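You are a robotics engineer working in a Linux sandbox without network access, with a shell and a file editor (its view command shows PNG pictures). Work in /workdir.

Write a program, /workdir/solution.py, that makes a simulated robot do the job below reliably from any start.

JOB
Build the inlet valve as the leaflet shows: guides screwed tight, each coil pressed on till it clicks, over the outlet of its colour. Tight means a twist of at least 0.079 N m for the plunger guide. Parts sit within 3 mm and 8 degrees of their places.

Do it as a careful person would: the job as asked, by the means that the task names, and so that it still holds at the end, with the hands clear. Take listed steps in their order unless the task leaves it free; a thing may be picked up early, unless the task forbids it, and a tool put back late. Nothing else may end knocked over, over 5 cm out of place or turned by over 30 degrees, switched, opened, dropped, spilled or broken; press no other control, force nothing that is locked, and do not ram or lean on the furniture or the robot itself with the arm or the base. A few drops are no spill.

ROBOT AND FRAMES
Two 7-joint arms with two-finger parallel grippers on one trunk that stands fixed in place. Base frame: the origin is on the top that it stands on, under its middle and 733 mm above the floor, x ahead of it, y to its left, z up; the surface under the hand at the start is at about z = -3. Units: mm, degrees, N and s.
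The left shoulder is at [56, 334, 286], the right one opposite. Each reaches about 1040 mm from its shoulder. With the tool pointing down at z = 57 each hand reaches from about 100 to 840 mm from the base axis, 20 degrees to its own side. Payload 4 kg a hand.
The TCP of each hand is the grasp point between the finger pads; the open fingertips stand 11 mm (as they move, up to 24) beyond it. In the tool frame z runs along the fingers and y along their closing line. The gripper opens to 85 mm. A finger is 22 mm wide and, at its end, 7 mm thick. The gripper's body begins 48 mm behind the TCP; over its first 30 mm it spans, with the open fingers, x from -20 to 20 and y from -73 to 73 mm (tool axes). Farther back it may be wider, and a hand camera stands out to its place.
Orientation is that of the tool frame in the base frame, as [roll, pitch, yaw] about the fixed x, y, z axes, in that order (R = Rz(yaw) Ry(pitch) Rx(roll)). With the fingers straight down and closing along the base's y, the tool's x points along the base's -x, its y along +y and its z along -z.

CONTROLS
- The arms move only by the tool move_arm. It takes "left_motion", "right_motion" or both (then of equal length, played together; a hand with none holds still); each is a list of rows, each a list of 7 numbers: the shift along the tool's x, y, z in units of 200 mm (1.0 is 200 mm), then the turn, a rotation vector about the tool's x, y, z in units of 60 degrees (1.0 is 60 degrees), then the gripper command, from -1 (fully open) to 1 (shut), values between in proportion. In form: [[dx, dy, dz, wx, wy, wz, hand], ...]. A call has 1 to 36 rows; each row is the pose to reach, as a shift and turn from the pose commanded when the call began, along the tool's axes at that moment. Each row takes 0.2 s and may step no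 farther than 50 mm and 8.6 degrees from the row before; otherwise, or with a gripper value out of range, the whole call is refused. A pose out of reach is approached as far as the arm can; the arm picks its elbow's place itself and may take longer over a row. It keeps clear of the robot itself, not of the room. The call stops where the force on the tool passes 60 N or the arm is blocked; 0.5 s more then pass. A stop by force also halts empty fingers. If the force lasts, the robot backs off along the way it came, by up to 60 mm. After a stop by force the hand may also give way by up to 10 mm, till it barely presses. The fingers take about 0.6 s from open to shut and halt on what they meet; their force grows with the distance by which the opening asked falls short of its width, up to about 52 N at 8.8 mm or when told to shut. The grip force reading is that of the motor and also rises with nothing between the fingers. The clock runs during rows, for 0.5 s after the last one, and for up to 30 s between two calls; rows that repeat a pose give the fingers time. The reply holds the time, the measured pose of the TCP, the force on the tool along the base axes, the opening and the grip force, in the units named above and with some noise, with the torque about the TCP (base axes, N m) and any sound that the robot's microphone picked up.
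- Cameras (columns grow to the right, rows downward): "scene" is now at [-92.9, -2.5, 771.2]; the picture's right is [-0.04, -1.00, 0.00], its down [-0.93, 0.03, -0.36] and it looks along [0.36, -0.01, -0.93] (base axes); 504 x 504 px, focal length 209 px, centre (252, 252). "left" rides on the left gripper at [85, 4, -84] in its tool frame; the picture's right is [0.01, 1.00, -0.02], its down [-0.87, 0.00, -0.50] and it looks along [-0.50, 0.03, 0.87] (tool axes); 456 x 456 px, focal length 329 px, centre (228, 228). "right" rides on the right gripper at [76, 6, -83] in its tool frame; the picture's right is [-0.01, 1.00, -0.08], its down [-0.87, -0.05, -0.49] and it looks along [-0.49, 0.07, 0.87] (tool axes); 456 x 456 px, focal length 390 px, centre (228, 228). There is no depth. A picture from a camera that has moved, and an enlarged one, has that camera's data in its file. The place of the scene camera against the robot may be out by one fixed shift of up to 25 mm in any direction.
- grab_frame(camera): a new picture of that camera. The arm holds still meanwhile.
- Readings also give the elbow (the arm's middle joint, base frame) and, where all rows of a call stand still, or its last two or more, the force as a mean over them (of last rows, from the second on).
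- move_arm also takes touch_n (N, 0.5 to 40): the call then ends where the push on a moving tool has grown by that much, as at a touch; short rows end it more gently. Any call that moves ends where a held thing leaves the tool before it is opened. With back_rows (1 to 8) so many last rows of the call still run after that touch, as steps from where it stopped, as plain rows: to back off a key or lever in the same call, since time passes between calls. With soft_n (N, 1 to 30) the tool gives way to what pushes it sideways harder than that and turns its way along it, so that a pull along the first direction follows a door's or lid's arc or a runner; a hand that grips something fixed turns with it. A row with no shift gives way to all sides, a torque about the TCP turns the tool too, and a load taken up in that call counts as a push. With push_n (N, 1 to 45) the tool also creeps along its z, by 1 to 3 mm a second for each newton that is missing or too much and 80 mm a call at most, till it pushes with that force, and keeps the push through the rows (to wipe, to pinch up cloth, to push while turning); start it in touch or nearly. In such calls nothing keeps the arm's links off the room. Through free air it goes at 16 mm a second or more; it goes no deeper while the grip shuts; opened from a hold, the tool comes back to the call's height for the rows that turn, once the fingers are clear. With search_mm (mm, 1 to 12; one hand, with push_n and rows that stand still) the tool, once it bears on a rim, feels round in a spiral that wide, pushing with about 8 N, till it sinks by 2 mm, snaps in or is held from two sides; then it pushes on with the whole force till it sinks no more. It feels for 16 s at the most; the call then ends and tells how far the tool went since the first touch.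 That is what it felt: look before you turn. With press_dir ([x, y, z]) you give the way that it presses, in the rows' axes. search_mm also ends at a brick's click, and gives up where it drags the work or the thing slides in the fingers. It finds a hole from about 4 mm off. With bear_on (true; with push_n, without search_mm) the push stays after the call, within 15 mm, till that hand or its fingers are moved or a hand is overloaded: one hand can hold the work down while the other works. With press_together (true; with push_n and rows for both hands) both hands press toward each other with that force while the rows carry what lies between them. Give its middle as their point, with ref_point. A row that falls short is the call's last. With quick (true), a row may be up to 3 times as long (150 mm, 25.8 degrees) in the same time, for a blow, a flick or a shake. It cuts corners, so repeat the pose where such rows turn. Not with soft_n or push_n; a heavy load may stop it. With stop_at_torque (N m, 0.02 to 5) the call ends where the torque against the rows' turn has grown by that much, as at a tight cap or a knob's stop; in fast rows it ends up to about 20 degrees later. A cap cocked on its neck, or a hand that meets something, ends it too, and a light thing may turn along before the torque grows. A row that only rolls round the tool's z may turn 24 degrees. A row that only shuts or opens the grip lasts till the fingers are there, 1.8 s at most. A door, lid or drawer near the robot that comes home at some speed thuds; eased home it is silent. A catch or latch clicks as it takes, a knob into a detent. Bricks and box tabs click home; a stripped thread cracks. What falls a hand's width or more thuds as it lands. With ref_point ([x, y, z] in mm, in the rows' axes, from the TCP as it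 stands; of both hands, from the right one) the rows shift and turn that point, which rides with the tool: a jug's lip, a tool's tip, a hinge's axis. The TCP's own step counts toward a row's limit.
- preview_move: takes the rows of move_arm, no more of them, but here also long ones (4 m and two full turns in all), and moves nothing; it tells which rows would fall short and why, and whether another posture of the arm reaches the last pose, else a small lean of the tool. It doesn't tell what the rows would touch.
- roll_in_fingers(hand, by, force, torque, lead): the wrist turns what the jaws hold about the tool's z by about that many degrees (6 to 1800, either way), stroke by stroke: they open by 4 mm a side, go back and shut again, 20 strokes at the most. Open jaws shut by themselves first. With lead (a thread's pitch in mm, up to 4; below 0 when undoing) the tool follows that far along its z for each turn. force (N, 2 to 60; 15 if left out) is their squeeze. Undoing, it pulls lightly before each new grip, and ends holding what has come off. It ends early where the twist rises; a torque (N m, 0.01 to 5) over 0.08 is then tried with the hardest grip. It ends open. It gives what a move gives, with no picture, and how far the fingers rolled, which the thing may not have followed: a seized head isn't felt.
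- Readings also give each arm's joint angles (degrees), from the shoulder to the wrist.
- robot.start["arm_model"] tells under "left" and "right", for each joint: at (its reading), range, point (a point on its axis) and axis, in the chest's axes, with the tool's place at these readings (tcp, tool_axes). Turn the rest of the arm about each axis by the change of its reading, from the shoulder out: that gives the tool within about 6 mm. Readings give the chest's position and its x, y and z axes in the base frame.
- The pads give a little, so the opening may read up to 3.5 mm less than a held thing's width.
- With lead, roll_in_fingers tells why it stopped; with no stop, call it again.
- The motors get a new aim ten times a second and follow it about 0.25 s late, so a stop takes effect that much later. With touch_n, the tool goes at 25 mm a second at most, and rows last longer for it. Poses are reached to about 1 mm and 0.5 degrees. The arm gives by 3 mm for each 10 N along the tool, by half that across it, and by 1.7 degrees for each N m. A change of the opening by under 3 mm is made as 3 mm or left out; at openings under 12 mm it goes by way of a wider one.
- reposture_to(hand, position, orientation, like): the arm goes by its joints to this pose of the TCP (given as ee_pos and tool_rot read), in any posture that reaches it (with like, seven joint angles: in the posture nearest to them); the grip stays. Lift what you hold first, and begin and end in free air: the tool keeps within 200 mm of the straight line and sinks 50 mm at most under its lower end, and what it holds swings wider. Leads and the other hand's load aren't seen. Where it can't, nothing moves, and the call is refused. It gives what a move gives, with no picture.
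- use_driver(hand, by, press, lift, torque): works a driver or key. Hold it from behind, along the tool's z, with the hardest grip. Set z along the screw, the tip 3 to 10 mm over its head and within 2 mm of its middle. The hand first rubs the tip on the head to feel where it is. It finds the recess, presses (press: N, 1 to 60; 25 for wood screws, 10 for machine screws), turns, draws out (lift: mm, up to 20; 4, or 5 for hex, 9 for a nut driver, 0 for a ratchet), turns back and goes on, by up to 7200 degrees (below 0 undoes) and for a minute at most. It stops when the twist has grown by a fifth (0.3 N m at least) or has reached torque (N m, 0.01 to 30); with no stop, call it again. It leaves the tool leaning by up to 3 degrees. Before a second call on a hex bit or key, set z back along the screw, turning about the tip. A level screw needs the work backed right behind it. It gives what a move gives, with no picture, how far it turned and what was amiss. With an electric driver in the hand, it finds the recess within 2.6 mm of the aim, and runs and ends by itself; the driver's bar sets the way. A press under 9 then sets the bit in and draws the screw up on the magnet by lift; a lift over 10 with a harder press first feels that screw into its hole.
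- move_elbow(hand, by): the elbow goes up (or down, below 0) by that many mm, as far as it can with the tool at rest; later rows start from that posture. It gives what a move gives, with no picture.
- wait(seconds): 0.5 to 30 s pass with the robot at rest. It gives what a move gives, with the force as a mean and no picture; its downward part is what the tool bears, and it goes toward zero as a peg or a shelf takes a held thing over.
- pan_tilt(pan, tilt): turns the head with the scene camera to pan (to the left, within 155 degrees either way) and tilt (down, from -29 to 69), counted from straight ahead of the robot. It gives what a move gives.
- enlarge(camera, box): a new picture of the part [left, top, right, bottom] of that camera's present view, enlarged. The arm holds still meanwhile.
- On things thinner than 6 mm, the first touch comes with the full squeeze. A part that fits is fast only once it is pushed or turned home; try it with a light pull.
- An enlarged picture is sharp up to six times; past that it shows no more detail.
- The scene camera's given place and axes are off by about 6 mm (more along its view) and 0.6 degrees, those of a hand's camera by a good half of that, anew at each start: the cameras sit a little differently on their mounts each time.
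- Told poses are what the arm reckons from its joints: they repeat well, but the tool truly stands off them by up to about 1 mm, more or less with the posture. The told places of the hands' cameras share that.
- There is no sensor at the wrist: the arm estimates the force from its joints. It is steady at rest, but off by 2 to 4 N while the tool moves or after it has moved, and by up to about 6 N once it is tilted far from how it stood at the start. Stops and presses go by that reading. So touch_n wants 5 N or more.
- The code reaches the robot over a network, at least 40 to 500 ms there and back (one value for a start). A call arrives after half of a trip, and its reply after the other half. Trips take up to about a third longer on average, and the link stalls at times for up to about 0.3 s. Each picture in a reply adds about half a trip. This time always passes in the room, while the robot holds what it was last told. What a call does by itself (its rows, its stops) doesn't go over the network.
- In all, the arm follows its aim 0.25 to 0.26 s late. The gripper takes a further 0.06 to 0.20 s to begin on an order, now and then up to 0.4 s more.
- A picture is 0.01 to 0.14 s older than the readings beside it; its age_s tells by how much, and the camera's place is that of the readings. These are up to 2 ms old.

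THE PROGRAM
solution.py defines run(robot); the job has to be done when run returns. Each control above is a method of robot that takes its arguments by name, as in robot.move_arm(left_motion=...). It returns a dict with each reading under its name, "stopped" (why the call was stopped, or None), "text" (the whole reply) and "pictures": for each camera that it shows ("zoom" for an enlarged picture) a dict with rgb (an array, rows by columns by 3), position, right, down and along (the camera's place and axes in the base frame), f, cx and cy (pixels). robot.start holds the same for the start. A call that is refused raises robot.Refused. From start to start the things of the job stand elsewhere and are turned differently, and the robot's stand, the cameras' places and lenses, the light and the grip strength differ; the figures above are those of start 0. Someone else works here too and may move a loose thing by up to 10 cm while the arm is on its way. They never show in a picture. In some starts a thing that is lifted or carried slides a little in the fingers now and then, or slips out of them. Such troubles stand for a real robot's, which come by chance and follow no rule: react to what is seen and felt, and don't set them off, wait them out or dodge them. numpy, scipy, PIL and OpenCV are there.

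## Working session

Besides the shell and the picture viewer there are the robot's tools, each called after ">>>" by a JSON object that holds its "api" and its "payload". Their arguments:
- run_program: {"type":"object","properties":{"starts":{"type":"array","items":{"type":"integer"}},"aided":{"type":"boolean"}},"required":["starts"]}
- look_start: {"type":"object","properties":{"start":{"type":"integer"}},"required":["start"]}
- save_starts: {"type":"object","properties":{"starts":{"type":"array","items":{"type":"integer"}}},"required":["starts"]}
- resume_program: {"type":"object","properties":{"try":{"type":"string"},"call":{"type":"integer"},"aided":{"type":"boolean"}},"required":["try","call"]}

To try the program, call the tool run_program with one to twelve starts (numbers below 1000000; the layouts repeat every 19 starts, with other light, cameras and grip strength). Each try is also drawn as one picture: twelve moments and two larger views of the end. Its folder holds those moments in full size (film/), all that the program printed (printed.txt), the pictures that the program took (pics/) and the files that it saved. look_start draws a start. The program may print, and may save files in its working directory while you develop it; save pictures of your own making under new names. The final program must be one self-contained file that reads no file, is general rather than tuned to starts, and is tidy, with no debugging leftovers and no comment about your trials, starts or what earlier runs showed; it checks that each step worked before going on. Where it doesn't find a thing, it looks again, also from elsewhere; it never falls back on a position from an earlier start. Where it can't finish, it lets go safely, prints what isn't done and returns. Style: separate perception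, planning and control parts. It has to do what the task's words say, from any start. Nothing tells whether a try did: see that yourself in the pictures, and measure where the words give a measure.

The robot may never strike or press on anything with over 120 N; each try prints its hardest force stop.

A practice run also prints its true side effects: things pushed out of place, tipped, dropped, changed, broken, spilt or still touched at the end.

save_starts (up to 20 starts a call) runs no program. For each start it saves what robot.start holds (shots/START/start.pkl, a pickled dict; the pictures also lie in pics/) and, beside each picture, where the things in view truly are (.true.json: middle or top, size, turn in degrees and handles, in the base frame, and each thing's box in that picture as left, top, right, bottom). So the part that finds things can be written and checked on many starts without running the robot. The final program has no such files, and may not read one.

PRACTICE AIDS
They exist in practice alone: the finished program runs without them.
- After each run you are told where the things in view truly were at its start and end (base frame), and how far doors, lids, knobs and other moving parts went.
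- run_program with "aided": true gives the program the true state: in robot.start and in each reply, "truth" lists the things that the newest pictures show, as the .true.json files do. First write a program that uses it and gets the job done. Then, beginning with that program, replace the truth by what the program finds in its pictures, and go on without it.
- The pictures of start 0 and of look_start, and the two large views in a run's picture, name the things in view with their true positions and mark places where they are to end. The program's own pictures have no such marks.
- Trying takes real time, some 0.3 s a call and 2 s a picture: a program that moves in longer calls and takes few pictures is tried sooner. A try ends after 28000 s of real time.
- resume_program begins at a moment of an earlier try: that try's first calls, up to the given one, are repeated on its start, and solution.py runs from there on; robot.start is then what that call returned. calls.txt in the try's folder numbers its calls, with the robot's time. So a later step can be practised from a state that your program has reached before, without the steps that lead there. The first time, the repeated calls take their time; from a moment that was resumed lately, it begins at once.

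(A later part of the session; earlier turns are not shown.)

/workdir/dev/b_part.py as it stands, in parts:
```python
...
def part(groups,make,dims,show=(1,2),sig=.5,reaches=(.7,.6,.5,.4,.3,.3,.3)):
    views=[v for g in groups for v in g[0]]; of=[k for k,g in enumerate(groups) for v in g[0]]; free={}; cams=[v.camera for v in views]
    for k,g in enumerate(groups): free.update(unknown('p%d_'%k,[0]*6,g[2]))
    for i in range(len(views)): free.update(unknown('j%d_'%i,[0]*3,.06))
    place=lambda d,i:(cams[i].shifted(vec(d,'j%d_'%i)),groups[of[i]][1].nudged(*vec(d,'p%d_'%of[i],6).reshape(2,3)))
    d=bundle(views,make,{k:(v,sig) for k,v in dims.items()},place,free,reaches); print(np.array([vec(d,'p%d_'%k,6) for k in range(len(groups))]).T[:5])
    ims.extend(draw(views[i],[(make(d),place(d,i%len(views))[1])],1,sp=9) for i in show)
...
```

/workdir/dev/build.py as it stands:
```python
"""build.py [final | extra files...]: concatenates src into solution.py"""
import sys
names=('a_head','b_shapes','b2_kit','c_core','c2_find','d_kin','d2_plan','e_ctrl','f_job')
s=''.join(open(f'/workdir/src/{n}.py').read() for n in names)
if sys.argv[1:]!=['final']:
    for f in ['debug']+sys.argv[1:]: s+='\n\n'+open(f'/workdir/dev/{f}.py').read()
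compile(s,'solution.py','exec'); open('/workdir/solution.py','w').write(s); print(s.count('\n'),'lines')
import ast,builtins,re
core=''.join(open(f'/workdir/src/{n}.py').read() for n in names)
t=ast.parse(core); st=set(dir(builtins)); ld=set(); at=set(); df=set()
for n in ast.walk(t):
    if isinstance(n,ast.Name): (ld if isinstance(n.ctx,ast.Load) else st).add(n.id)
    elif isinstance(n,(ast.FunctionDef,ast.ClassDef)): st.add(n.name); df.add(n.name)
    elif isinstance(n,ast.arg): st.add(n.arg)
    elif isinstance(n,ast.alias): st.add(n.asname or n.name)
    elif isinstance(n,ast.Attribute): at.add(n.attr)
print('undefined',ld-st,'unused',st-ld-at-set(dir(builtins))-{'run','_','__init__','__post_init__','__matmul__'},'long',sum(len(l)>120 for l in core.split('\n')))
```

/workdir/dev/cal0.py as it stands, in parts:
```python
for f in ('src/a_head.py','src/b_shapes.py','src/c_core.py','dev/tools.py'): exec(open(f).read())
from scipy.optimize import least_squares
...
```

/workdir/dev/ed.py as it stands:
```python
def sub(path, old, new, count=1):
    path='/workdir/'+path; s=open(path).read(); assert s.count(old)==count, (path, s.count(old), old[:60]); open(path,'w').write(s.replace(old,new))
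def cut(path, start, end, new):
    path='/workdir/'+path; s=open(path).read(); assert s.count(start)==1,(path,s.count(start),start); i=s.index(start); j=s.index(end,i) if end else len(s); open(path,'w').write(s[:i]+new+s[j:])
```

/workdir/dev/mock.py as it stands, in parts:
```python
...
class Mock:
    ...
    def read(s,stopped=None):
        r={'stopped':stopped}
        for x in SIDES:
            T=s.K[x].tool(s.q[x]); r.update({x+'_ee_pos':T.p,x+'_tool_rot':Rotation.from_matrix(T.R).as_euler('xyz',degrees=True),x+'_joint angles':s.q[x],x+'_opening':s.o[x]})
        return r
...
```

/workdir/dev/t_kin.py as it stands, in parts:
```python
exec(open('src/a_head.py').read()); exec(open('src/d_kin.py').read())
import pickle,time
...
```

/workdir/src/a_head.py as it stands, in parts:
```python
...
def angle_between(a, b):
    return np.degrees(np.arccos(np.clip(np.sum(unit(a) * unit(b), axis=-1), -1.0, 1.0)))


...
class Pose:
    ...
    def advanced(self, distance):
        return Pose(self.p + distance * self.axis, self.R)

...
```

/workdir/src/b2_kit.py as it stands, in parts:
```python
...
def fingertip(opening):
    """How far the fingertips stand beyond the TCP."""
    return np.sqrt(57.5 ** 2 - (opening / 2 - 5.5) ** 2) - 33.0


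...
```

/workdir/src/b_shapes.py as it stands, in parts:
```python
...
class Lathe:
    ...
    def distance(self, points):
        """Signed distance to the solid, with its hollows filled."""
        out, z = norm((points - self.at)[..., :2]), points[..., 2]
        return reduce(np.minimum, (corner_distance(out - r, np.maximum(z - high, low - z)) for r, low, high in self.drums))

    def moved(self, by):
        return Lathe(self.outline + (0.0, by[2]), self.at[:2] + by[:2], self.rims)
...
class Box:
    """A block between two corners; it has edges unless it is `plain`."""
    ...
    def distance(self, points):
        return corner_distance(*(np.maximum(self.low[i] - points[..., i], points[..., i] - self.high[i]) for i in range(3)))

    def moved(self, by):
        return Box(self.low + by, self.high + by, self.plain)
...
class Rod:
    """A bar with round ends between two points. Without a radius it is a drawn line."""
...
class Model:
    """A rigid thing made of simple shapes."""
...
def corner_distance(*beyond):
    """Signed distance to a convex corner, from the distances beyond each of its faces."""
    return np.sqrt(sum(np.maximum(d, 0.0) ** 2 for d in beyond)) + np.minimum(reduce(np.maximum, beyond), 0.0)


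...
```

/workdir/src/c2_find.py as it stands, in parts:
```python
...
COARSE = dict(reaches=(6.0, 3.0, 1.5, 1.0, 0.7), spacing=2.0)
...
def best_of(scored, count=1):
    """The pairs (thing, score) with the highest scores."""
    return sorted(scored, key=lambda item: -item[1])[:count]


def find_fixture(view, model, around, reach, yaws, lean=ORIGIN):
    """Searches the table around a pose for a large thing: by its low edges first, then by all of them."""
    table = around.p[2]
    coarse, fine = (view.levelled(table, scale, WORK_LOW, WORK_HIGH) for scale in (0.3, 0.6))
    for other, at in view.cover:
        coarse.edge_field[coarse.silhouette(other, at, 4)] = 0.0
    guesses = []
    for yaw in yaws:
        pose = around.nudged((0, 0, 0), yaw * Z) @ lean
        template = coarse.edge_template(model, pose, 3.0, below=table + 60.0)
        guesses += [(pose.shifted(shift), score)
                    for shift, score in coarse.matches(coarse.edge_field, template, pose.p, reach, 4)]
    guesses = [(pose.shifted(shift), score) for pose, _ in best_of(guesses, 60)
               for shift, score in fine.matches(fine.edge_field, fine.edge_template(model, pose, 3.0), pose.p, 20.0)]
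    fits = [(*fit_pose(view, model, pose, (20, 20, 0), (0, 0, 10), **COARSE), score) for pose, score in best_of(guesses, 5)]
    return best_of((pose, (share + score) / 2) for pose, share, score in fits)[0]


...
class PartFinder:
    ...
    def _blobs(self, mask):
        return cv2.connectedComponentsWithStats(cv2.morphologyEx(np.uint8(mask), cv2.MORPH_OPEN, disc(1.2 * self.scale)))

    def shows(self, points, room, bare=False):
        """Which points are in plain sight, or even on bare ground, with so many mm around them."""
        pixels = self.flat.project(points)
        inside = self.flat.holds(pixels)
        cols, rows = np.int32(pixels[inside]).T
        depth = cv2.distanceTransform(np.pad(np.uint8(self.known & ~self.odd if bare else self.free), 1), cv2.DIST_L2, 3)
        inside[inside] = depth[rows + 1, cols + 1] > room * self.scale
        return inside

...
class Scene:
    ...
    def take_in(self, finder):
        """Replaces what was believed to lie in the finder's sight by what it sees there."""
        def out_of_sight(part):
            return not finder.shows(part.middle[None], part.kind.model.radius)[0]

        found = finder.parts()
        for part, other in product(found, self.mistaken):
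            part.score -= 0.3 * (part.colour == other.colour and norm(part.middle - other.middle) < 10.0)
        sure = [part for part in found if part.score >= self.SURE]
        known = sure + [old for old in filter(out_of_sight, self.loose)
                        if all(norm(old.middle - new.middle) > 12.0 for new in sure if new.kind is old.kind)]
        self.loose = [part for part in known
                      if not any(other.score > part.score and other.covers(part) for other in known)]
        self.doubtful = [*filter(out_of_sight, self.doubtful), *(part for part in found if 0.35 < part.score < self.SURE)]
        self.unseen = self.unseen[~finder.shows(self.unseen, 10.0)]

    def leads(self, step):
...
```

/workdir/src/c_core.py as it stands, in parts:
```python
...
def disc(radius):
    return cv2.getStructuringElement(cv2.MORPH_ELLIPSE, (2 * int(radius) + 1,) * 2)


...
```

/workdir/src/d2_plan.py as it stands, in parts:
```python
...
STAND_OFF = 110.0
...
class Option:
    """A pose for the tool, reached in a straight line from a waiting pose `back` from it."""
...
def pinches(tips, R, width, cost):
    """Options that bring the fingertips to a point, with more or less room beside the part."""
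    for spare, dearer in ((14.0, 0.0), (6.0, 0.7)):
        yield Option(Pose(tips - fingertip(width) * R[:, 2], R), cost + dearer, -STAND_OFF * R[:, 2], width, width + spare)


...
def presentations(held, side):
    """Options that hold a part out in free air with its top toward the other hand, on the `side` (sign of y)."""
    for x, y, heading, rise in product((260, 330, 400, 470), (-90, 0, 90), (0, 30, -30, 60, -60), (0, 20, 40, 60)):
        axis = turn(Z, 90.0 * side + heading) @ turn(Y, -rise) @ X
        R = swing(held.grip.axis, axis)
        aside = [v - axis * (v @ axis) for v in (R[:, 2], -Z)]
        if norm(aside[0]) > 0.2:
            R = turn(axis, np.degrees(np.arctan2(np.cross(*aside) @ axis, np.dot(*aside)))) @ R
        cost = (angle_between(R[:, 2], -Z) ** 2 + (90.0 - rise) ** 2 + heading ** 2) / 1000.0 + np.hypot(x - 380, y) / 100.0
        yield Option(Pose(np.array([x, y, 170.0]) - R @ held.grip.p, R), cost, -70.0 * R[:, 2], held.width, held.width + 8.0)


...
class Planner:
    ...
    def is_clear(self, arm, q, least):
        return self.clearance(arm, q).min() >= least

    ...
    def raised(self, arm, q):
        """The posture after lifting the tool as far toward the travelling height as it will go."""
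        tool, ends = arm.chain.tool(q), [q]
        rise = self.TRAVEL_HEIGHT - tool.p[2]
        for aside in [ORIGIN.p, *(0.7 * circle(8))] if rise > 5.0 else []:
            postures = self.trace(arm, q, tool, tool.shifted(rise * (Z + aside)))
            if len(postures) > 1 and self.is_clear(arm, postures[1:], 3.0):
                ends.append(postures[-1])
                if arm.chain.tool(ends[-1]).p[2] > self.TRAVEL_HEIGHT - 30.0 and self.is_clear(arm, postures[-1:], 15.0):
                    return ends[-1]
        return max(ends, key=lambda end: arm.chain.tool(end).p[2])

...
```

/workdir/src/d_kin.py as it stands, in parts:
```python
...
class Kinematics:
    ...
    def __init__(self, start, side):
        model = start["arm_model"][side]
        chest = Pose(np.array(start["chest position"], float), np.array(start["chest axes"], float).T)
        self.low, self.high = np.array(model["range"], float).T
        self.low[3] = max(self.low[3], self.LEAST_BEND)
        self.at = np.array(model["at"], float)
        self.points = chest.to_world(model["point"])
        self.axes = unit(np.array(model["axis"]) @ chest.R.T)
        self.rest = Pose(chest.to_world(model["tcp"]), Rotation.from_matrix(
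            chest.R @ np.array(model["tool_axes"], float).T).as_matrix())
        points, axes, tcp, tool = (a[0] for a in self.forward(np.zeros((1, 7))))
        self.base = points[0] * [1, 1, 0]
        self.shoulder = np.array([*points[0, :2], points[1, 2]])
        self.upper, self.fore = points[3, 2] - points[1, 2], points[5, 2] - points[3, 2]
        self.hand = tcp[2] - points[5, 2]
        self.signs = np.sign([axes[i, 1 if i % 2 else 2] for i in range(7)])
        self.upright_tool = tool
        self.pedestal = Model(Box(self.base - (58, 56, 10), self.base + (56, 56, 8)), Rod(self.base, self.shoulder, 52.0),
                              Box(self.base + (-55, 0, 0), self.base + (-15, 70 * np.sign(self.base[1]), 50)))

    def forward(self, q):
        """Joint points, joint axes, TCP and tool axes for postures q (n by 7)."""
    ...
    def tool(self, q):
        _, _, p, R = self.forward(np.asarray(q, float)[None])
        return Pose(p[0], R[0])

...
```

```bash
cd /workdir && cat > /tmp/e3.py <<'EOF'
exec(open('/workdir/dev/ed.py').read())
sub('src/b_shapes.py','''        return reduce(np.minimum, (corner_distance(out - r, np.maximum(z - high, low - z)) for r, low, high in self.drums))
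''','''        return reduce(np.minimum, (corner_distance(out - r, np.maximum(z - high, low - z))
                                   for r, low, high in self.drums))
''')
sub('src/b_shapes.py','''        return corner_distance(*(np.maximum(self.low[i] - points[..., i], points[..., i] - self.high[i]) for i in range(3)))
''','''        return corner_distance(*(np.maximum(self.low[i] - points[..., i], points[..., i] - self.high[i])
                                 for i in range(3)))
''')
sub('src/c2_find.py','''(0, 0, 10), **COARSE), score) for pose, score in best_of(guesses, 5)]
''','''(0, 0, 10), **COARSE), score)
            for pose, score in best_of(guesses, 5)]
''')
sub('src/c2_find.py','''        return cv2.connectedComponentsWithStats(cv2.morphologyEx(np.uint8(mask), cv2.MORPH_OPEN, disc(1.2 * self.scale)))
''','''        cleaned = cv2.morphologyEx(np.uint8(mask), cv2.MORPH_OPEN, disc(1.2 * self.scale))
        return cv2.connectedComponentsWithStats(cleaned)
''')
sub('src/c2_find.py','''        depth = cv2.distanceTransform(np.pad(np.uint8(self.known & ~self.odd if bare else self.free), 1), cv2.DIST_L2, 3)
''','''        ground = self.known & ~self.odd if bare else self.free
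        depth = cv2.distanceTransform(np.pad(np.uint8(ground), 1), cv2.DIST_L2, 3)
''')
sub('src/c2_find.py','''        self.doubtful = [*filter(out_of_sight, self.doubtful), *(part for part in found if 0.35 < part.score < self.SURE)]
''','''        self.doubtful = [*filter(out_of_sight, self.doubtful),
                         *(part for part in found if 0.35 < part.score < self.SURE)]
''')
sub('src/d2_plan.py','''    for spare, dearer in ((14.0, 0.0), (6.0, 0.7)):
        yield Option(Pose(tips - fingertip(width) * R[:, 2], R), cost + dearer, -STAND_OFF * R[:, 2], width, width + spare)
''','''    tool = Pose(tips, R).advanced(-fingertip(width))
    for spare, dearer in ((14.0, 0.0), (6.0, 0.7)):
        yield Option(tool, cost + dearer, -STAND_OFF * tool.axis, width, width + spare)
''')
sub('src/d2_plan.py','''        cost = (angle_between(R[:, 2], -Z) ** 2 + (90.0 - rise) ** 2 + heading ** 2) / 1000.0 + np.hypot(x - 380, y) / 100.0
        yield Option(Pose(np.array([x, y, 170.0]) - R @ held.grip.p, R), cost, -70.0 * R[:, 2], held.width, held.width + 8.0)
''','''        tool = Pose(np.array([x, y, 170.0]) - R @ held.grip.p, R)
        cost = (angle_between(tool.axis, -Z) ** 2 + (90.0 - rise) ** 2 + heading ** 2) / 1000.0
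        yield Option(tool, cost + np.hypot(x - 380, y) / 100.0, -70.0 * tool.axis, held.width, held.width + 8.0)
''')
sub('src/d2_plan.py','''                if arm.chain.tool(ends[-1]).p[2] > self.TRAVEL_HEIGHT - 30.0 and self.is_clear(arm, postures[-1:], 15.0):
''','''                is_high = arm.chain.tool(ends[-1]).p[2] > self.TRAVEL_HEIGHT - 30.0
                if is_high and self.is_clear(arm, postures[-1:], 15.0):
''')
sub('src/d_kin.py','''        self.pedestal = Model(Box(self.base - (58, 56, 10), self.base + (56, 56, 8)), Rod(self.base, self.shoulder, 52.0),
                              Box(self.base + (-55, 0, 0), self.base + (-15, 70 * np.sign(self.base[1]), 50)))
''','''        self.pedestal = Model(Box(self.base - (58, 56, 10), self.base + (56, 56, 8)),
                              Box(self.base + (-55, 0, 0), self.base + (-15, 70 * np.sign(self.base[1]), 50)),
                              Rod(self.base, self.shoulder, 52.0))
''')
EOF
python3 /tmp/e3.py; python3 dev/build.py; cat /tmp/a.txt | head -3
```

```text
2395 lines
undefined {'refusal', 'setback'} unused set() long 0
0 2/2 0/2 2/2 0/2 0/2 2/2 2/2 3/3
2 2/2 0/2 2/2 0/2 2/2 2/2 2/2 2/2
4 2/2 2/2 2/2 2/2 0/2 2/2 2/2 0/2
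```

>>> {"api": "run_program", "payload": {"starts": [22,25,30,38,41,44,49,57], "aided": true}}

```text
start 22: the program ran to its end; ended at 1453 s after 634 calls; force stops 0; side effects: none; picture: runs/037_start22/film.png
truly, at the start (base frame, mm): steel plunger middle [393.0, 130.0, 13.0], turned -136.0 degrees; valve diaphragm middle [521.0, 167.0, 3.0], turned -8.0 degrees; steel plunger middle [361.0, 99.0, 13.0], turned -136.0 degrees; inlet sieve middle [436.0, 196.0, 6.0], turned 125.0 degrees; plunger guide middle [325.0, -65.0, 8.0], turned 66.0 degrees; red valve coil middle [-97.0, -36.0, 9.0], turned 67.0 degrees; plunger guide middle [406.0, -37.0, 8.0], turned -110.0 degrees; blue valve coil middle [63.0, -224.0, 9.0], turned 90.0 degrees; plunger guide middle [134.0, 13.0, 8.0], turned -156.0 degrees; green valve coil middle [196.0, -237.0, 9.0], turned 52.0 degrees; inlet valve leaflet middle [355.0, -355.0, 128.0], turned -134.0 degrees
truly, at the end (base frame, mm): inlet sieve middle [231.0, -105.0, 53.0], turned 35.0 degrees; plunger guide middle [154.0, -101.0, 62.0], turned 61.0 degrees; red valve coil middle [231.0, -31.0, 70.0], turned -136.0 degrees; plunger guide middle [192.0, -65.0, 62.0], turned 137.0 degrees; blue valve coil middle [194.0, -67.0, 70.0], turned -136.0 degrees; plunger guide middle [229.0, -28.0, 62.0], turned -147.0 degrees; green valve coil middle [157.0, -103.0, 70.0], turned -136.0 degrees
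The valve is built.
real 1154 s

start 25: the program ran to its end; ended at 1479 s after 647 calls; force stops 0; side effects: none; picture: runs/037_start25/film.png
truly, at the start (base frame, mm): inlet sieve middle [233.0, -101.0, 8.0], turned 41.0 degrees; plunger guide middle [85.0, 57.0, 9.0], turned -158.0 degrees; red valve coil middle [156.0, -230.0, 11.0], turned -64.0 degrees; plunger guide middle [164.0, 278.0, 9.0], turned -120.0 degrees; blue valve coil middle [192.0, 172.0, 11.0], turned -127.0 degrees; plunger guide middle [78.0, 179.0, 9.0], turned -158.0 degrees; green valve coil middle [307.0, -162.0, 11.0], turned 24.0 degrees; inlet valve leaflet middle [468.0, 40.0, 130.0], turned -81.0 degrees
truly, at the end (base frame, mm): inlet sieve middle [240.0, 27.0, 55.0], turned 70.0 degrees; plunger guide middle [197.0, -36.0, 64.0], turned 123.0 degrees; red valve coil middle [176.0, 66.0, 72.0], turned -77.0 degrees; plunger guide middle [185.0, 15.0, 64.0], turned 60.0 degrees; blue valve coil middle [188.0, 15.0, 72.0], turned -77.0 degrees; plunger guide middle [173.0, 65.0, 64.0], turned -164.0 degrees; green valve coil middle [200.0, -36.0, 72.0], turned -78.0 degrees
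The valve is built.
real 1234 s

start 30: the program ran to its end; ended at 1054 s after 551 calls; force stops 0; side effects: none; picture: runs/037_start30/film.png
truly, at the start (base frame, mm): valve diaphragm middle [417.0, 159.0, 6.0], turned -171.0 degrees; inlet sieve middle [132.0, -224.0, 9.0], turned -110.0 degrees; plunger guide middle [412.0, 19.0, 11.0], turned -150.0 degrees; red valve coil middle [72.0, -66.0, 12.0], turned -140.0 degrees; plunger guide middle [190.0, 334.0, 11.0], turned 62.0 degrees; blue valve coil middle [310.0, 129.0, 12.0], turned 127.0 degrees; plunger guide middle [339.0, 314.0, 11.0], turned 91.0 degrees; green valve coil middle [250.0, -249.0, 12.0], turned 49.0 degrees; inlet valve leaflet middle [586.0, -51.0, 132.0], turned -85.0 degrees
truly, at the end (base frame, mm): inlet sieve middle [320.0, -15.0, 56.0], turned -62.0 degrees; plunger guide middle [264.0, -16.0, 65.0], turned 94.0 degrees; red valve coil middle [266.0, 36.0, 73.0], turned -88.0 degrees; plunger guide middle [266.0, -68.0, 65.0], turned 130.0 degrees; blue valve coil middle [267.0, -16.0, 73.0], turned -88.0 degrees; plunger guide middle [263.0, 36.0, 65.0], turned 124.0 degrees; green valve coil middle [269.0, -68.0, 73.0], turned -88.0 degrees
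coil over the red outlet: the coil is no longer where it was seen
The valve is built.
real 909 s

start 38: the program ran to its end; ended at 1108 s after 585 calls; force stops 0; side effects: none; picture: runs/037_start38/film.png
truly, at the start (base frame, mm): valve diaphragm middle [306.0, 3.0, 4.0], turned -71.0 degrees; steel plunger middle [391.0, 269.0, 14.0], turned -92.0 degrees; valve diaphragm middle [309.0, 77.0, 4.0], turned 160.0 degrees; steel plunger middle [390.0, 224.0, 14.0], turned -92.0 degrees; valve diaphragm middle [396.0, -134.0, 4.0], turned 44.0 degrees; steel plunger middle [388.0, 179.0, 14.0], turned -92.0 degrees; inlet sieve middle [184.0, -342.0, 7.0], turned -42.0 degrees; plunger guide middle [472.0, 163.0, 9.0], turned 116.0 degrees; red valve coil middle [207.0, -181.0, 10.0], turned -19.0 degrees; plunger guide middle [471.0, 398.0, 9.0], turned 136.0 degrees; blue valve coil middle [278.0, -85.0, 10.0], turned -53.0 degrees; plunger guide middle [548.0, 244.0, 9.0], turned 128.0 degrees; green valve coil middle [508.0, -16.0, 10.0], turned -87.0 degrees; inlet valve leaflet middle [688.0, -100.0, 129.0], turned -98.0 degrees
truly, at the end (base frame, mm): inlet sieve middle [439.0, -13.0, 54.0], turned -14.0 degrees; plunger guide middle [383.0, -11.0, 63.0], turned -119.0 degrees; red valve coil middle [387.0, 41.0, 71.0], turned -92.0 degrees; plunger guide middle [384.0, 41.0, 63.0], turned 165.0 degrees; blue valve coil middle [386.0, -11.0, 71.0], turned -91.0 degrees; plunger guide middle [381.0, -63.0, 63.0], turned -152.0 degrees; green valve coil middle [384.0, -63.0, 71.0], turned -92.0 degrees
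coil over the red outlet: the coil is no longer where it was seen
The valve is built.
real 972 s

start 41: the program ran to its end; ended at 1174 s after 619 calls; force stops 0; side effects: none; picture: runs/037_start41/film.png
truly, at the start (base frame, mm): steel plunger middle [393.0, 130.0, 13.0], turned -136.0 degrees; valve diaphragm middle [521.0, 167.0, 3.0], turned -8.0 degrees; steel plunger middle [361.0, 99.0, 13.0], turned -136.0 degrees; steel plunger middle [328.0, 68.0, 13.0], turned -136.0 degrees; inlet sieve middle [436.0, 196.0, 6.0], turned 125.0 degrees; plunger guide middle [325.0, -65.0, 8.0], turned 66.0 degrees; red valve coil middle [-97.0, -36.0, 9.0], turned 67.0 degrees; plunger guide middle [406.0, -37.0, 8.0], turned -110.0 degrees; blue valve coil middle [63.0, -224.0, 9.0], turned 90.0 degrees; plunger guide middle [134.0, 13.0, 8.0], turned -156.0 degrees; green valve coil middle [196.0, -237.0, 9.0], turned 52.0 degrees; inlet valve leaflet middle [355.0, -355.0, 128.0], turned -134.0 degrees
truly, at the end (base frame, mm): inlet sieve middle [231.0, -105.0, 53.0], turned 109.0 degrees; plunger guide middle [154.0, -101.0, 62.0], turned 149.0 degrees; red valve coil middle [231.0, -31.0, 70.0], turned -136.0 degrees; plunger guide middle [229.0, -28.0, 62.0], turned 139.0 degrees; blue valve coil middle [194.0, -67.0, 70.0], turned -136.0 degrees; plunger guide middle [192.0, -65.0, 62.0], turned 91.0 degrees; green valve coil middle [156.0, -103.0, 70.0], turned -136.0 degrees
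The valve is built.
real 996 s

start 44: the program ran to its end; ended at 1382 s after 651 calls; force stops 0; side effects: none; picture: runs/037_start44/film.png
truly, at the start (base frame, mm): valve diaphragm middle [265.0, 67.0, 5.0], turned 153.0 degrees; inlet sieve middle [233.0, -101.0, 8.0], turned 41.0 degrees; plunger guide middle [85.0, 57.0, 9.0], turned -158.0 degrees; red valve coil middle [156.0, -230.0, 11.0], turned -64.0 degrees; plunger guide middle [164.0, 278.0, 9.0], turned -120.0 degrees; blue valve coil middle [192.0, 172.0, 11.0], turned -127.0 degrees; plunger guide middle [78.0, 179.0, 9.0], turned -158.0 degrees; green valve coil middle [307.0, -162.0, 11.0], turned 24.0 degrees; inlet valve leaflet middle [468.0, 40.0, 130.0], turned -81.0 degrees
truly, at the end (base frame, mm): inlet sieve middle [240.0, 27.0, 55.0], turned 69.0 degrees; plunger guide middle [197.0, -36.0, 64.0], turned 29.0 degrees; red valve coil middle [176.0, 66.0, 72.0], turned -78.0 degrees; plunger guide middle [185.0, 15.0, 64.0], turned -179.0 degrees; blue valve coil middle [188.0, 15.0, 72.0], turned -78.0 degrees; plunger guide middle [173.0, 65.0, 64.0], turned -150.0 degrees; green valve coil middle [200.0, -35.0, 72.0], turned -77.0 degrees
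coil over the red outlet: the coil is no longer where it was seen
The valve is built.
real 1206 s

start 49: the program ran to its end; ended at 1187 s after 555 calls; force stops 0; side effects: none; picture: runs/037_start49/film.png
truly, at the start (base frame, mm): valve diaphragm middle [417.0, 159.0, 6.0], turned -171.0 degrees; inlet sieve middle [132.0, -224.0, 9.0], turned -110.0 degrees; plunger guide middle [412.0, 19.0, 11.0], turned -150.0 degrees; red valve coil middle [72.0, -66.0, 12.0], turned -140.0 degrees; plunger guide middle [190.0, 334.0, 11.0], turned 62.0 degrees; blue valve coil middle [310.0, 129.0, 12.0], turned 127.0 degrees; plunger guide middle [339.0, 314.0, 11.0], turned 91.0 degrees; green valve coil middle [250.0, -249.0, 12.0], turned 49.0 degrees; inlet valve leaflet middle [586.0, -51.0, 132.0], turned -85.0 degrees
truly, at the end (base frame, mm): inlet sieve middle [320.0, -14.0, 56.0], turned -63.0 degrees; plunger guide middle [264.0, -16.0, 65.0], turned 96.0 degrees; red valve coil middle [266.0, 36.0, 73.0], turned -88.0 degrees; plunger guide middle [266.0, -68.0, 65.0], turned 125.0 degrees; blue valve coil middle [267.0, -16.0, 73.0], turned -88.0 degrees; plunger guide middle [263.0, 36.0, 65.0], turned -161.0 degrees; green valve coil middle [269.0, -68.0, 73.0], turned -89.0 degrees
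The valve is built.
real 963 s

start 57: the program ran to its end; ended at 1229 s after 570 calls; force stops 0; side effects: none; picture: runs/037_start57/film.png
truly, at the start (base frame, mm): steel plunger middle [391.0, 269.0, 14.0], turned -92.0 degrees; steel plunger middle [390.0, 224.0, 14.0], turned -92.0 degrees; valve diaphragm middle [396.0, -134.0, 4.0], turned 44.0 degrees; steel plunger middle [389.0, 179.0, 14.0], turned -92.0 degrees; inlet sieve middle [184.0, -342.0, 7.0], turned -42.0 degrees; plunger guide middle [472.0, 163.0, 9.0], turned 116.0 degrees; red valve coil middle [206.0, -181.0, 10.0], turned -19.0 degrees; plunger guide middle [471.0, 398.0, 9.0], turned 136.0 degrees; blue valve coil middle [278.0, -85.0, 10.0], turned -53.0 degrees; plunger guide middle [548.0, 244.0, 9.0], turned 128.0 degrees; green valve coil middle [508.0, -16.0, 10.0], turned -87.0 degrees; inlet valve leaflet middle [688.0, -100.0, 129.0], turned -98.0 degrees
truly, at the end (base frame, mm): inlet sieve middle [439.0, -13.0, 54.0], turned -29.0 degrees; plunger guide middle [384.0, 41.0, 63.0], turned -103.0 degrees; red valve coil middle [387.0, 41.0, 71.0], turned -92.0 degrees; plunger guide middle [383.0, -11.0, 63.0], turned 122.0 degrees; blue valve coil middle [386.0, -11.0, 71.0], turned -91.0 degrees; plunger guide middle [381.0, -63.0, 63.0], turned -118.0 degrees; green valve coil middle [384.0, -63.0, 71.0], turned -91.0 degrees
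The valve is built.
real 999 s
```

```bash
cd /workdir; python3 dev/st.py 037 | cut -c1-150; ls runs/037_start22 | grep -v '^d[0-9]'; cat runs/037_start22/printed.txt | tail -5
```

```text
## 037_start22
214 rest plun 0.30 d [-0.1 -0.2 -0. ] rot [-0.1 0.1 0. ] ERR [-11.7 -20.6 -0.5] tilt 0/0 d041_rest
246 rest plun 0.21 d [3.6 2.4 -0. ] rot [-0. -0. -0.] ERR [67.9 56.7 -0.5] tilt 0/0 d050_rest
## 037_start25
235 rest plun 0.21 d [0.1 0.2 0. ] rot [-0. -0. 0.] ERR [3.7 -45.7 -0.5] tilt 0/0 d042_rest
239 rest plun 0.32 d [0. 0. 0.] rot [-0. -0. -0.] ERR [4.7 -43. -0.5] tilt 0/0 d044_rest
273 rest plun 0.20 d [-0.3 -0.1 -0. ] rot [0. -0. 0.] ERR [25.8 -85.9 -0.5] tilt 0/0 d053_rest
277 rest plun 0.23 d [3.3 -4.1 -0. ] rot [0. 0. 0.] ERR [20.2 -49.3 -0.5] tilt 0/0 d055_rest
322 held plun 0.66 d [-0.5 0.2 0. ] rot [-0. -0. -0.] ERR [-1.3 -0.9 1.5] tilt 0/0 d064_held
397 held guid 0.71 d [-1.3 0.3 0. ] rot [0. -0.5 2.1] ERR [-1. 0. 1.5] tilt 70/70 d076_held
424 move_arm l {'push_n': 8.0, 'search_mm': 2.5} [185.0, 14.9, 93.2] F [1.9, 0.0, 0.2] o 14.0 stopped in row 5 (left hand): it sank and bears again, o
611 move_arm l [197.2, -35.5, 114.6] F [1.1, -1.5, 0.2] o 17.6 stopped in row 5 (left hand): the held thing left the tool; the commanded pose is now t
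## 037_start30
275 REFUSED reposture_to was refused: it found no way there; nothing moved
389 held guid 0.58 d [-0.2 -0.6 -0. ] rot [-0. 1.2 0.3] ERR [-1.1 0.3 1.3] tilt 49/49 d070_held
430 last coil 0.19 d [0.3 -0.8 -0. ] rot [-1.8 0.8 163.3] ERR [-49.8 14.5 -0.1] tilt 0/1 d076_last
430 !!!!! coil over the red outlet: the coil is no longer where it was seen
436 rest coil 0.17 d [-4.1 1.4 -0. ] rot [-2.1 0.1 123.1] ERR [-54.2 16.7 -0.1] tilt 0/1 d078_rest
439 rest coil 0.20 d [-0.2 1.1 0. ] rot [-1.2 0.7 132.7] ERR [-50.3 16.4 -0.1] tilt 0/0 d079_rest
442 rest coil 0.18 d [0.9 4.6 -0. ] rot [1.4 -1.1 -129.9] ERR [-49.2 19.9 -0.1] tilt 0/1 d081_rest
## 037_start38
110 held diap 0.62 d [1. 0.2 -0. ] rot [0. -0.1 -0.3] ERR [1.1 -1.3 -0.6] tilt 1/0 d019_held
122 rest diap 0.91 d [0. -0.3 -0. ] rot [0.1 0.1 0. ] ERR [-1.5 -0.6 -0.6] tilt 0/0 d022_rest
127 last diap 0.87 d [-0.2 0.1 -0. ] rot [0.1 -0. -0. ] ERR [-1.7 -0.5 -0.6] tilt 0/0 d023_last
136 held diap 0.58 d [0.2 -0.1 0. ] rot [-0. -0. 0.2] ERR [1.5 -0.1 0.8] tilt 1/0 d024_held
162 held diap 0.59 d [1.5 0.1 0. ] rot [-0. -0. 0.4] ERR [2. -0.2 0.1] tilt 0/0 d029_held
167 move_arm r {'push_n': 8.0, 'search_mm': 2.5} [381.2, -62.5, 75.5] F [1.2, -6.5, 11.3] o 5.3 {'the right tool went since the first touch': [-0.5, -
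168 held diap 0.61 d [-1. 0.7 0. ] rot [-0. -0. 0.1] ERR [1.9 -0.4 0.5] tilt 0/0 d030_held
209 last plun 0.76 d [-0.3 -0.1 -0. ] rot [-0. 0.1 -0. ] ERR [-1.7 -0.3 -0.6] tilt 0/0 d040_last
224 held plun 0.34 d [0.3 -0.2 0. ] rot [0. 0. 0.] ERR [0.8 -1.3 0.2] tilt 0/0 d043_held
227 seat plun 0.78 d [-0. 0.6 -0. ] rot [0.1 0.1 0. ] ERR [-1.6 0.4 -0.6] tilt 0/0 d044_seat
300 held guid 0.68 d [-1.1 -0.5 -0. ] rot [0. 1.2 0. ] ERR [-0.6 -0.7 2.7] tilt 0/1 d059_held
305 move_arm r {'push_n': 8.0, 'search_mm': 2.5} [384.0, 41.0, 91.1] F [0.0, 1.5, 2.0] o 14.1 stopped in row 5 (right hand): it sank and bears again, 
306 held guid 0.73 d [0.3 0.3 -0. ] rot [-0. -0.2 0. ] ERR [-0.6 -0.9 2.3] tilt 0/1 d060_held
321 last guid 0.68 d [-0. 0.3 -0. ] rot [0.2 0.1 0.1] ERR [-1.5 0.8 -0.5] tilt 103/103 d064_last
380 held guid 0.67 d [-1.1 -0.1 -1.1] rot [-0. 11.4 -0.3] ERR [-1.9 -0.5 2.5] tilt 61/62 d072_held
386 two guid 0.74 d [-0.3 3.6 0.4] rot [-0.2 -0.1 -0.1] ERR [-0.8 0.6 -1.4] tilt 61/62 d073_two
401 held guid 0.71 d [-0.3 0. -0. ] rot [-0.1 -0.3 -0. ] ERR [0.4 0.1 1.7] tilt 0/0 d074_held
421 rest coil 0.80 d [-0.2 0.3 -0.1] rot [1.4 -0. -4.1] ERR [-1.9 0.7 -0.6] tilt 0/1 d077_rest
426 last coil 0.17 d [1.5 0.8 -0. ] rot [0.1 0.2 -3.2] ERR [25.7 52.6 -0.7] tilt 0/2 d078_last
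426 !!!!! coil over the red outlet: the coil is no longer where it was seen
433 rest coil 0.16 d [-3.3 6. -0. ] rot [-0.2 3.9 -153.3] ERR [20.8 58.7 -0.7] tilt 0/1 d080_rest
437 rest coil 0.77 d [0.2 0.1 0.1] rot [-1.1 0.5 -2.9] ERR [-1.9 0.1 -0.5] tilt 0/1 d082_rest
442 last coil 0.72 d [0.2 -0.3 -0. ] rot [0.1 -0.1 -0.1] ERR [-1.7 -0.2 -0.5] tilt 0/1 d083_last
451 held coil 0.55 d [-0.5 0.4 0. ] rot [-0.1 0.2 0.3] ERR [-1.6 0.7 1.5] tilt 1/0 d084_held
470 move_arm l [383.3, 40.9, 114.0] F [2.2, -1.0, -1.9] o 18.6 stopped in row 6 (left hand): the held thing left the tool; the commanded pose is now t
## 037_start41
235 rest plun 0.22 d [0. -0.3 -0. ] rot [-0. 0. -0.] ERR [33.8 37. 0. ] tilt 0/0 d044_rest
338 two guid 0.74 d [0.2 -2.8 -0.6] rot [0.1 -0.2 0.3] ERR [-0.5 -2.5 -0.4] tilt 50/50 d064_two
354 held guid 0.60 d [-0.7 -0.4 -0. ] rot [0.1 1. -0. ] ERR [-1.2 -0.1 2.3] tilt 0/1 d065_held
359 held guid 0.61 d [0.5 0.1 -0. ] rot [0.1 0.7 -0. ] ERR [-1.2 0.2 1.9] tilt 0/1 d066_held
504 move_arm l [228.8, -28.7, 107.5] F [0.9, 0.2, 0.6] o 18.4 stopped in row 4 (left hand): the held thing left the tool; the commanded pose is now th
585 move_arm l [154.6, -100.6, 115.6] F [1.4, 0.6, -1.6] o 18.8 stopped in row 5 (left hand): the held thing left the tool; the commanded pose is now 
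## 037_start44
256 rest plun 0.34 d [0.1 0.1 0. ] rot [0. 0. 0.] ERR [28. -97.1 -0.8] tilt 0/0 d048_rest
259 rest plun 0.22 d [-0.5 -2.1 -0. ] rot [-0. -0. -0.] ERR [27.5 -99.3 -0.8] tilt 0/0 d049_rest
262 rest plun 0.24 d [2.3 -7.3 0. ] rot [0.1 -0.1 0. ] ERR [30.2 -104.4 -0.8] tilt 0/0 d051_rest
266 rest plun 0.12 d [0.1 -5.4 0. ] rot [0. -0. 0.] ERR [13.8 -47.2 -0.8] tilt 0/0 d054_rest
281 REFUSED reposture_to was refused: it found no way there; nothing moved
283 REFUSED reposture_to was refused: it found no way there; nothing moved
398 two guid 0.73 d [-0.1 1.7 -0. ] rot [-0.7 0.1 -0.2] ERR [-0.7 2.1 -0.2] tilt 70/71 d075_two
413 held guid 0.52 d [0.3 -0.3 0. ] rot [-0.2 -0.7 -0. ] ERR [1.8 -0.5 -1.5] tilt 1/1 d076_held
418 move_arm l {'push_n': 8.0, 'search_mm': 2.5} [186.2, 15.0, 96.6] F [-3.5, -0.4, 5.5] o 14.1 {'the left tool went since the first touch': [0.2, 0.2
419 held guid 0.42 d [0.9 0.4 0. ] rot [-0.2 0.2 -0. ] ERR [2.5 0.6 -1.6] tilt 0/0 d077_held
449 held guid 0.78 d [-0.7 -0.4 -0. ] rot [-0. 0.1 -0.2] ERR [-0.8 -0.6 1.5] tilt 70/70 d082_held
476 move_arm l {'push_n': 8.0, 'search_mm': 2.5} [196.7, -34.3, 100.2] F [0.3, 1.2, 1.6] o 14.1 stopped in row 5 (left hand): it sank and bears again,
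492 last coil 0.08 d [1. 1.6 0. ] rot [-0. -0. 9.] ERR [-55.2 -15.6 -0.8] tilt 0/0 d089_last
492 !!!!! coil over the red outlet: the coil is no longer where it was seen
498 rest coil 0.06 d [3.2 -0.7 -0. ] rot [0.9 0.8 -166.2] ERR [-53.1 -18. -0.8] tilt 0/0 d091_rest
## 037_start49
300 move_arm r {'push_n': 8.0, 'search_mm': 2.5} [262.6, 35.5, 94.1] F [-3.0, 0.1, -0.6] o 14.4 stopped in row 5 (right hand): it sank and bears again
## 037_start57
235 rest plun 0.21 d [-0.2 2.7 -0. ] rot [-0. 0. 0.] ERR [-4. 86.1 -0.3] tilt 0/0 d048_rest
239 rest plun 0.23 d [-0.5 -1.4 -0. ] rot [0. 0. -0.] ERR [-5.9 43.2 -0.3] tilt 0/0 d050_rest
rest diap 26 0.84/0.89 plun 39 0.12/0.73 guid 28 0.48/0.74 coil 34 0.06/0.75 siev 9 0.79/0.89
last diap 26 0.81/0.87 plun 26 0.64/0.76 guid 24 0.55/0.71 coil 29 0.08/0.72 siev 9 0.71/0.85
held diap 25 0.48/0.61 plun 34 0.34/0.67 guid 54 0.42/0.67 coil 24 0.54/0.62 siev 8 0.57/0.68
two guid 24 0.54/0.69
sock diap 24 0.64/0.74
seat diap 24 0.66/0.77 plun 32 0.55/0.74 guid 24 0.63/0.69 coil 24 0.67/0.72 siev 11 0.75/0.90
calls.txt
film
film.png
log.txt
pics
printed.txt
solution.py
touch_left.pkl
touch_right.pkl
The valve is built.
real 1154 s
```

View /workdir/runs/037_start22/film.png

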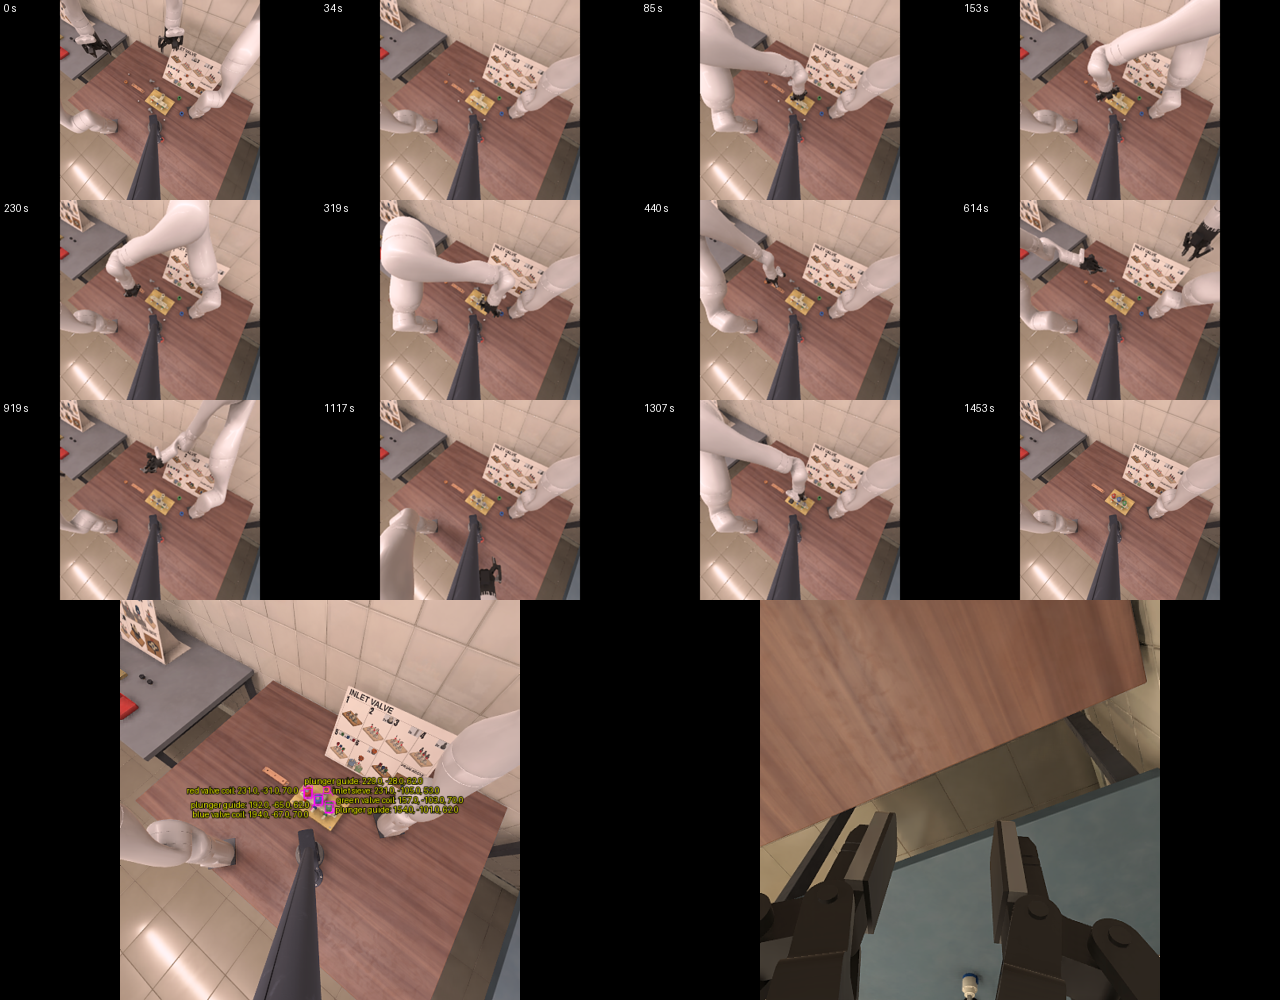

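```bash
cd /workdir && s(){ awk -v a=$2 -v b=$3 '{n=substr($1,2)+0} n>=a&&n<=b' runs/$1/log.txt | sed -E 's/^\[([0-9]+) [^]]*\]/\1/; s/ +/ /g' | cut -c1-170; echo; }; s 037_start25 598 626; s 037_start38 452 486; s 037_start41 490 530; s 037_start41 580 600; sed -n 498,507p runs/037_start41/calls.txt | cut -c1-200
```

```text
598 move_arm l [197.2, -36.1, 94.3] F [1.0, -2.1, 0.6] o 30.0 touch []
598 let go o 30.0 at [ 0.23 -52.39 62.48]
600 go left [196. -36. 114.] tilt 0 yaw 13 cost 0.0/1.4 open 17.5 q [ 69 19 0 108 0 53 98]
605 move_arm l [196.9, -35.5, 110.2] F [0.7, -1.6, 0.5] o 17.2 touch []
610 move_arm l [197.0, -36.1, 109.0] F [-1.3, 5.6, 32.8] o 15.6 {'heard': 'snap'} []
611 move_arm l [197.2, -35.5, 114.6] F [1.1, -1.5, 0.2] o 17.6 stopped in row 5 (left hand): the held thing left the tool; the commanded pose is now the measured one []
614 seat coil 0.73 d [ 0.2 -0.1 -0. ] rot [ 0. -0.7 -0.5] ERR [-0.7 0.7 -0.5] tilt 0/1 d102_seat
614 examined coil over the green outlet 60.96724027814741
614 ===== sieve in the inlet
614 go left [ 233. -100. 35.] tilt 0 yaw 105 cost 0.0/0.5 open 38.9 q [68 31 0 97 0 52 7]
618 found s(233,-100)1.03 d103_find
619 rest siev 0.92 d [-0.2 0.2 0. ] rot [ 0.6 0.1 -0. ] ERR [ 0.6 0.4 -0.5] tilt 0/1 d104_rest
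619 go left [ 234. -101. 35.] tilt 1 yaw 105 cost 0.0/0.0 open 38.9 q [68 31 0 96 0 53 7]
624 last siev 0.86 d [-0.2 -0.1 -0. ] rot [0. 0. 0.] ERR [ 0.3 0.4 -0.5] tilt 0/1 d105_last

452 place [0.17 0.22 0. ]
455 let go o 30.0 at [ 0.13 51.02 62.23]
457 go left [383. 41. 113.] tilt 0 yaw 178 cost 0.0/1.3 open 17.5 q [ 42 24 0 100 0 56 -40]
462 move_arm l [383.4, 40.9, 109.2] F [2.1, -0.7, -0.5] o 17.5 touch []
469 move_arm l [383.5, 41.2, 107.8] F [-7.6, 7.7, 42.7] o 17.1 {'heard': 'snap'} []
470 move_arm l [383.3, 40.9, 114.0] F [2.2, -1.0, -1.9] o 18.6 stopped in row 6 (left hand): the held thing left the tool; the commanded pose is now the measured one []
473 seat coil 0.73 d [ 0.1 -0.2 0. ] rot [ 0.2 0.7 -0. ] ERR [-1.1 -0.5 -0.5] tilt 0/1 d085_seat
473 examined coil over the red outlet 61.03570506972262
473 ===== coil over the blue outlet
473 go left [274. -86. 30.] tilt 0 yaw -150 cost 0.0/0.3 open 44.8 q [ 63 32 0 97 0 52 -93]
477 found cb(273,-86)0.97 d086_find
478 rest coil 0.72 d [ 0.5 -0.2 0. ] rot [-0.2 -0. 6.4] ERR [-1.4 0.4 -0.6] tilt 0/0 d087_rest
478 go left [274. -86. 30.] tilt 0 yaw -144 cost 0.0/0.1 open 44.8 q [ 62 32 0 97 0 52 -99]
483 last coil 0.67 d [0.2 0.3 0. ] rot [0.5 0.4 0.2] ERR [-1.2 0.7 -0.6] tilt 0/0 d088_last
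486 took left coil o 30.0 gf 70.4 grip [-0.28 0.85 9.53]

491 move_arm l [229.1, -28.9, 93.4] F [2.0, 0.2, 0.8] o 30.0 touch []
491 let go o 30.0 at [ 0.9 51.9 63.24]
493 go left [229. -29. 112.] tilt 0 yaw 134 cost 0.0/1.2 open 17.5 q [ 65 20 0 107 0 53 -19]
498 move_arm l [229.0, -29.0, 108.7] F [1.6, -0.4, 0.5] o 18.1 touch []
503 move_arm l [228.1, -30.2, 107.5] F [-3.2, 5.5, 30.2] o 18.4 {'heard': 'snap'} []
504 move_arm l [228.8, -28.7, 107.5] F [0.9, 0.2, 0.6] o 18.4 stopped in row 4 (left hand): the held thing left the tool; the commanded pose is now the measured one []
507 seat coil 0.72 d [0.1 0.2 0. ] rot [0.5 0.5 0.1] ERR [-0. 0.4 0.1] tilt 0/1 d084_seat
507 examined coil over the red outlet 61.035253871348104
507 ===== coil over the blue outlet
507 go left [ 73. -221. 28.] tilt 15 yaw -150 cost 4.4/7.7 open 44.8 q [ 79 37 3 89 -21 51 -95]
511 found cb(65,-224)1.04 d085_find
512 rest coil 0.77 d [-0.2 -0.1 -0. ] rot [-0.4 0.3 -0.3] ERR [-0.3 -0.6 0. ] tilt 0/0 d086_rest
512 go left [ 73. -220. 28.] tilt 15 yaw -150 cost 4.4/7.3 open 44.8 q [ 79 37 3 90 -21 50 -93]
517 last coil 0.74 d [-0. 0.2 0. ] rot [ 0. -0.1 -0.1] ERR [-0.4 -0.4 0. ] tilt 0/0 d087_last
520 took left coil o 30.0 gf 47.0 grip [0.9 0.69 9.86]
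522 go left [184. -64. 90.] tilt 15 yaw -16 cost 0.0/1.3 open 38.8 q [ 79 20 -5 112 23 45 96]
527 held coil 0.76 d [ 0.5 -0.7 -0. ] rot [-0. 0.3 0.1] ERR [0.2 0.3 0.3] tilt 0/0 d088_held
528 place [-0.11 0.23 0.03]

584 move_arm l [155.0, -101.3, 107.4] F [-1.3, 9.2, 30.1] o 16.3 {'heard': 'snap'} []
585 move_arm l [154.6, -100.6, 115.6] F [1.4, 0.6, -1.6] o 18.8 stopped in row 5 (left hand): the held thing left the tool; the commanded pose is now the measured one []
588 seat coil 0.69 d [ 0.1 -0.2 0. ] rot [ 0.3 0.6 -0.2] ERR [ 0.3 -0.3 0.1] tilt 0/1 d094_seat
588 examined coil over the green outlet 61.0314810310527
588 ===== sieve in the inlet
588 go left [436. 197. 33.] tilt 0 yaw -105 cost 0.0/0.5 open 38.9 q [ 19 24 0 110 0 46 -94]
593 found s(436,196)1.14 d095_find
594 rest siev 0.87 d [-0.2 -0. 0. ] rot [-0.7 0.2 -0. ] ERR [-0.1 0.3 0. ] tilt 0/1 d096_rest
594 go left [436. 197. 33.] tilt 1 yaw -105 cost 0.0/0.0 open 38.9 q [ 19 24 0 110 -1 46 -93]
599 last siev 0.85 d [0.1 0.1 0. ] rot [-0.2 -0. 0. ] ERR [-0. 0.4 0. ] tilt 0/1 d097_last

498 965.7 s move_arm
499 967.5 s move_arm
500 969.4 s move_arm
501 971.2 s move_arm
502 973.0 s move_arm
503 975.4 s move_arm
504 976.4 s move_arm
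505 977.5 s move_arm
506 978.9 s move_arm
507 979.0 s enlarge
```

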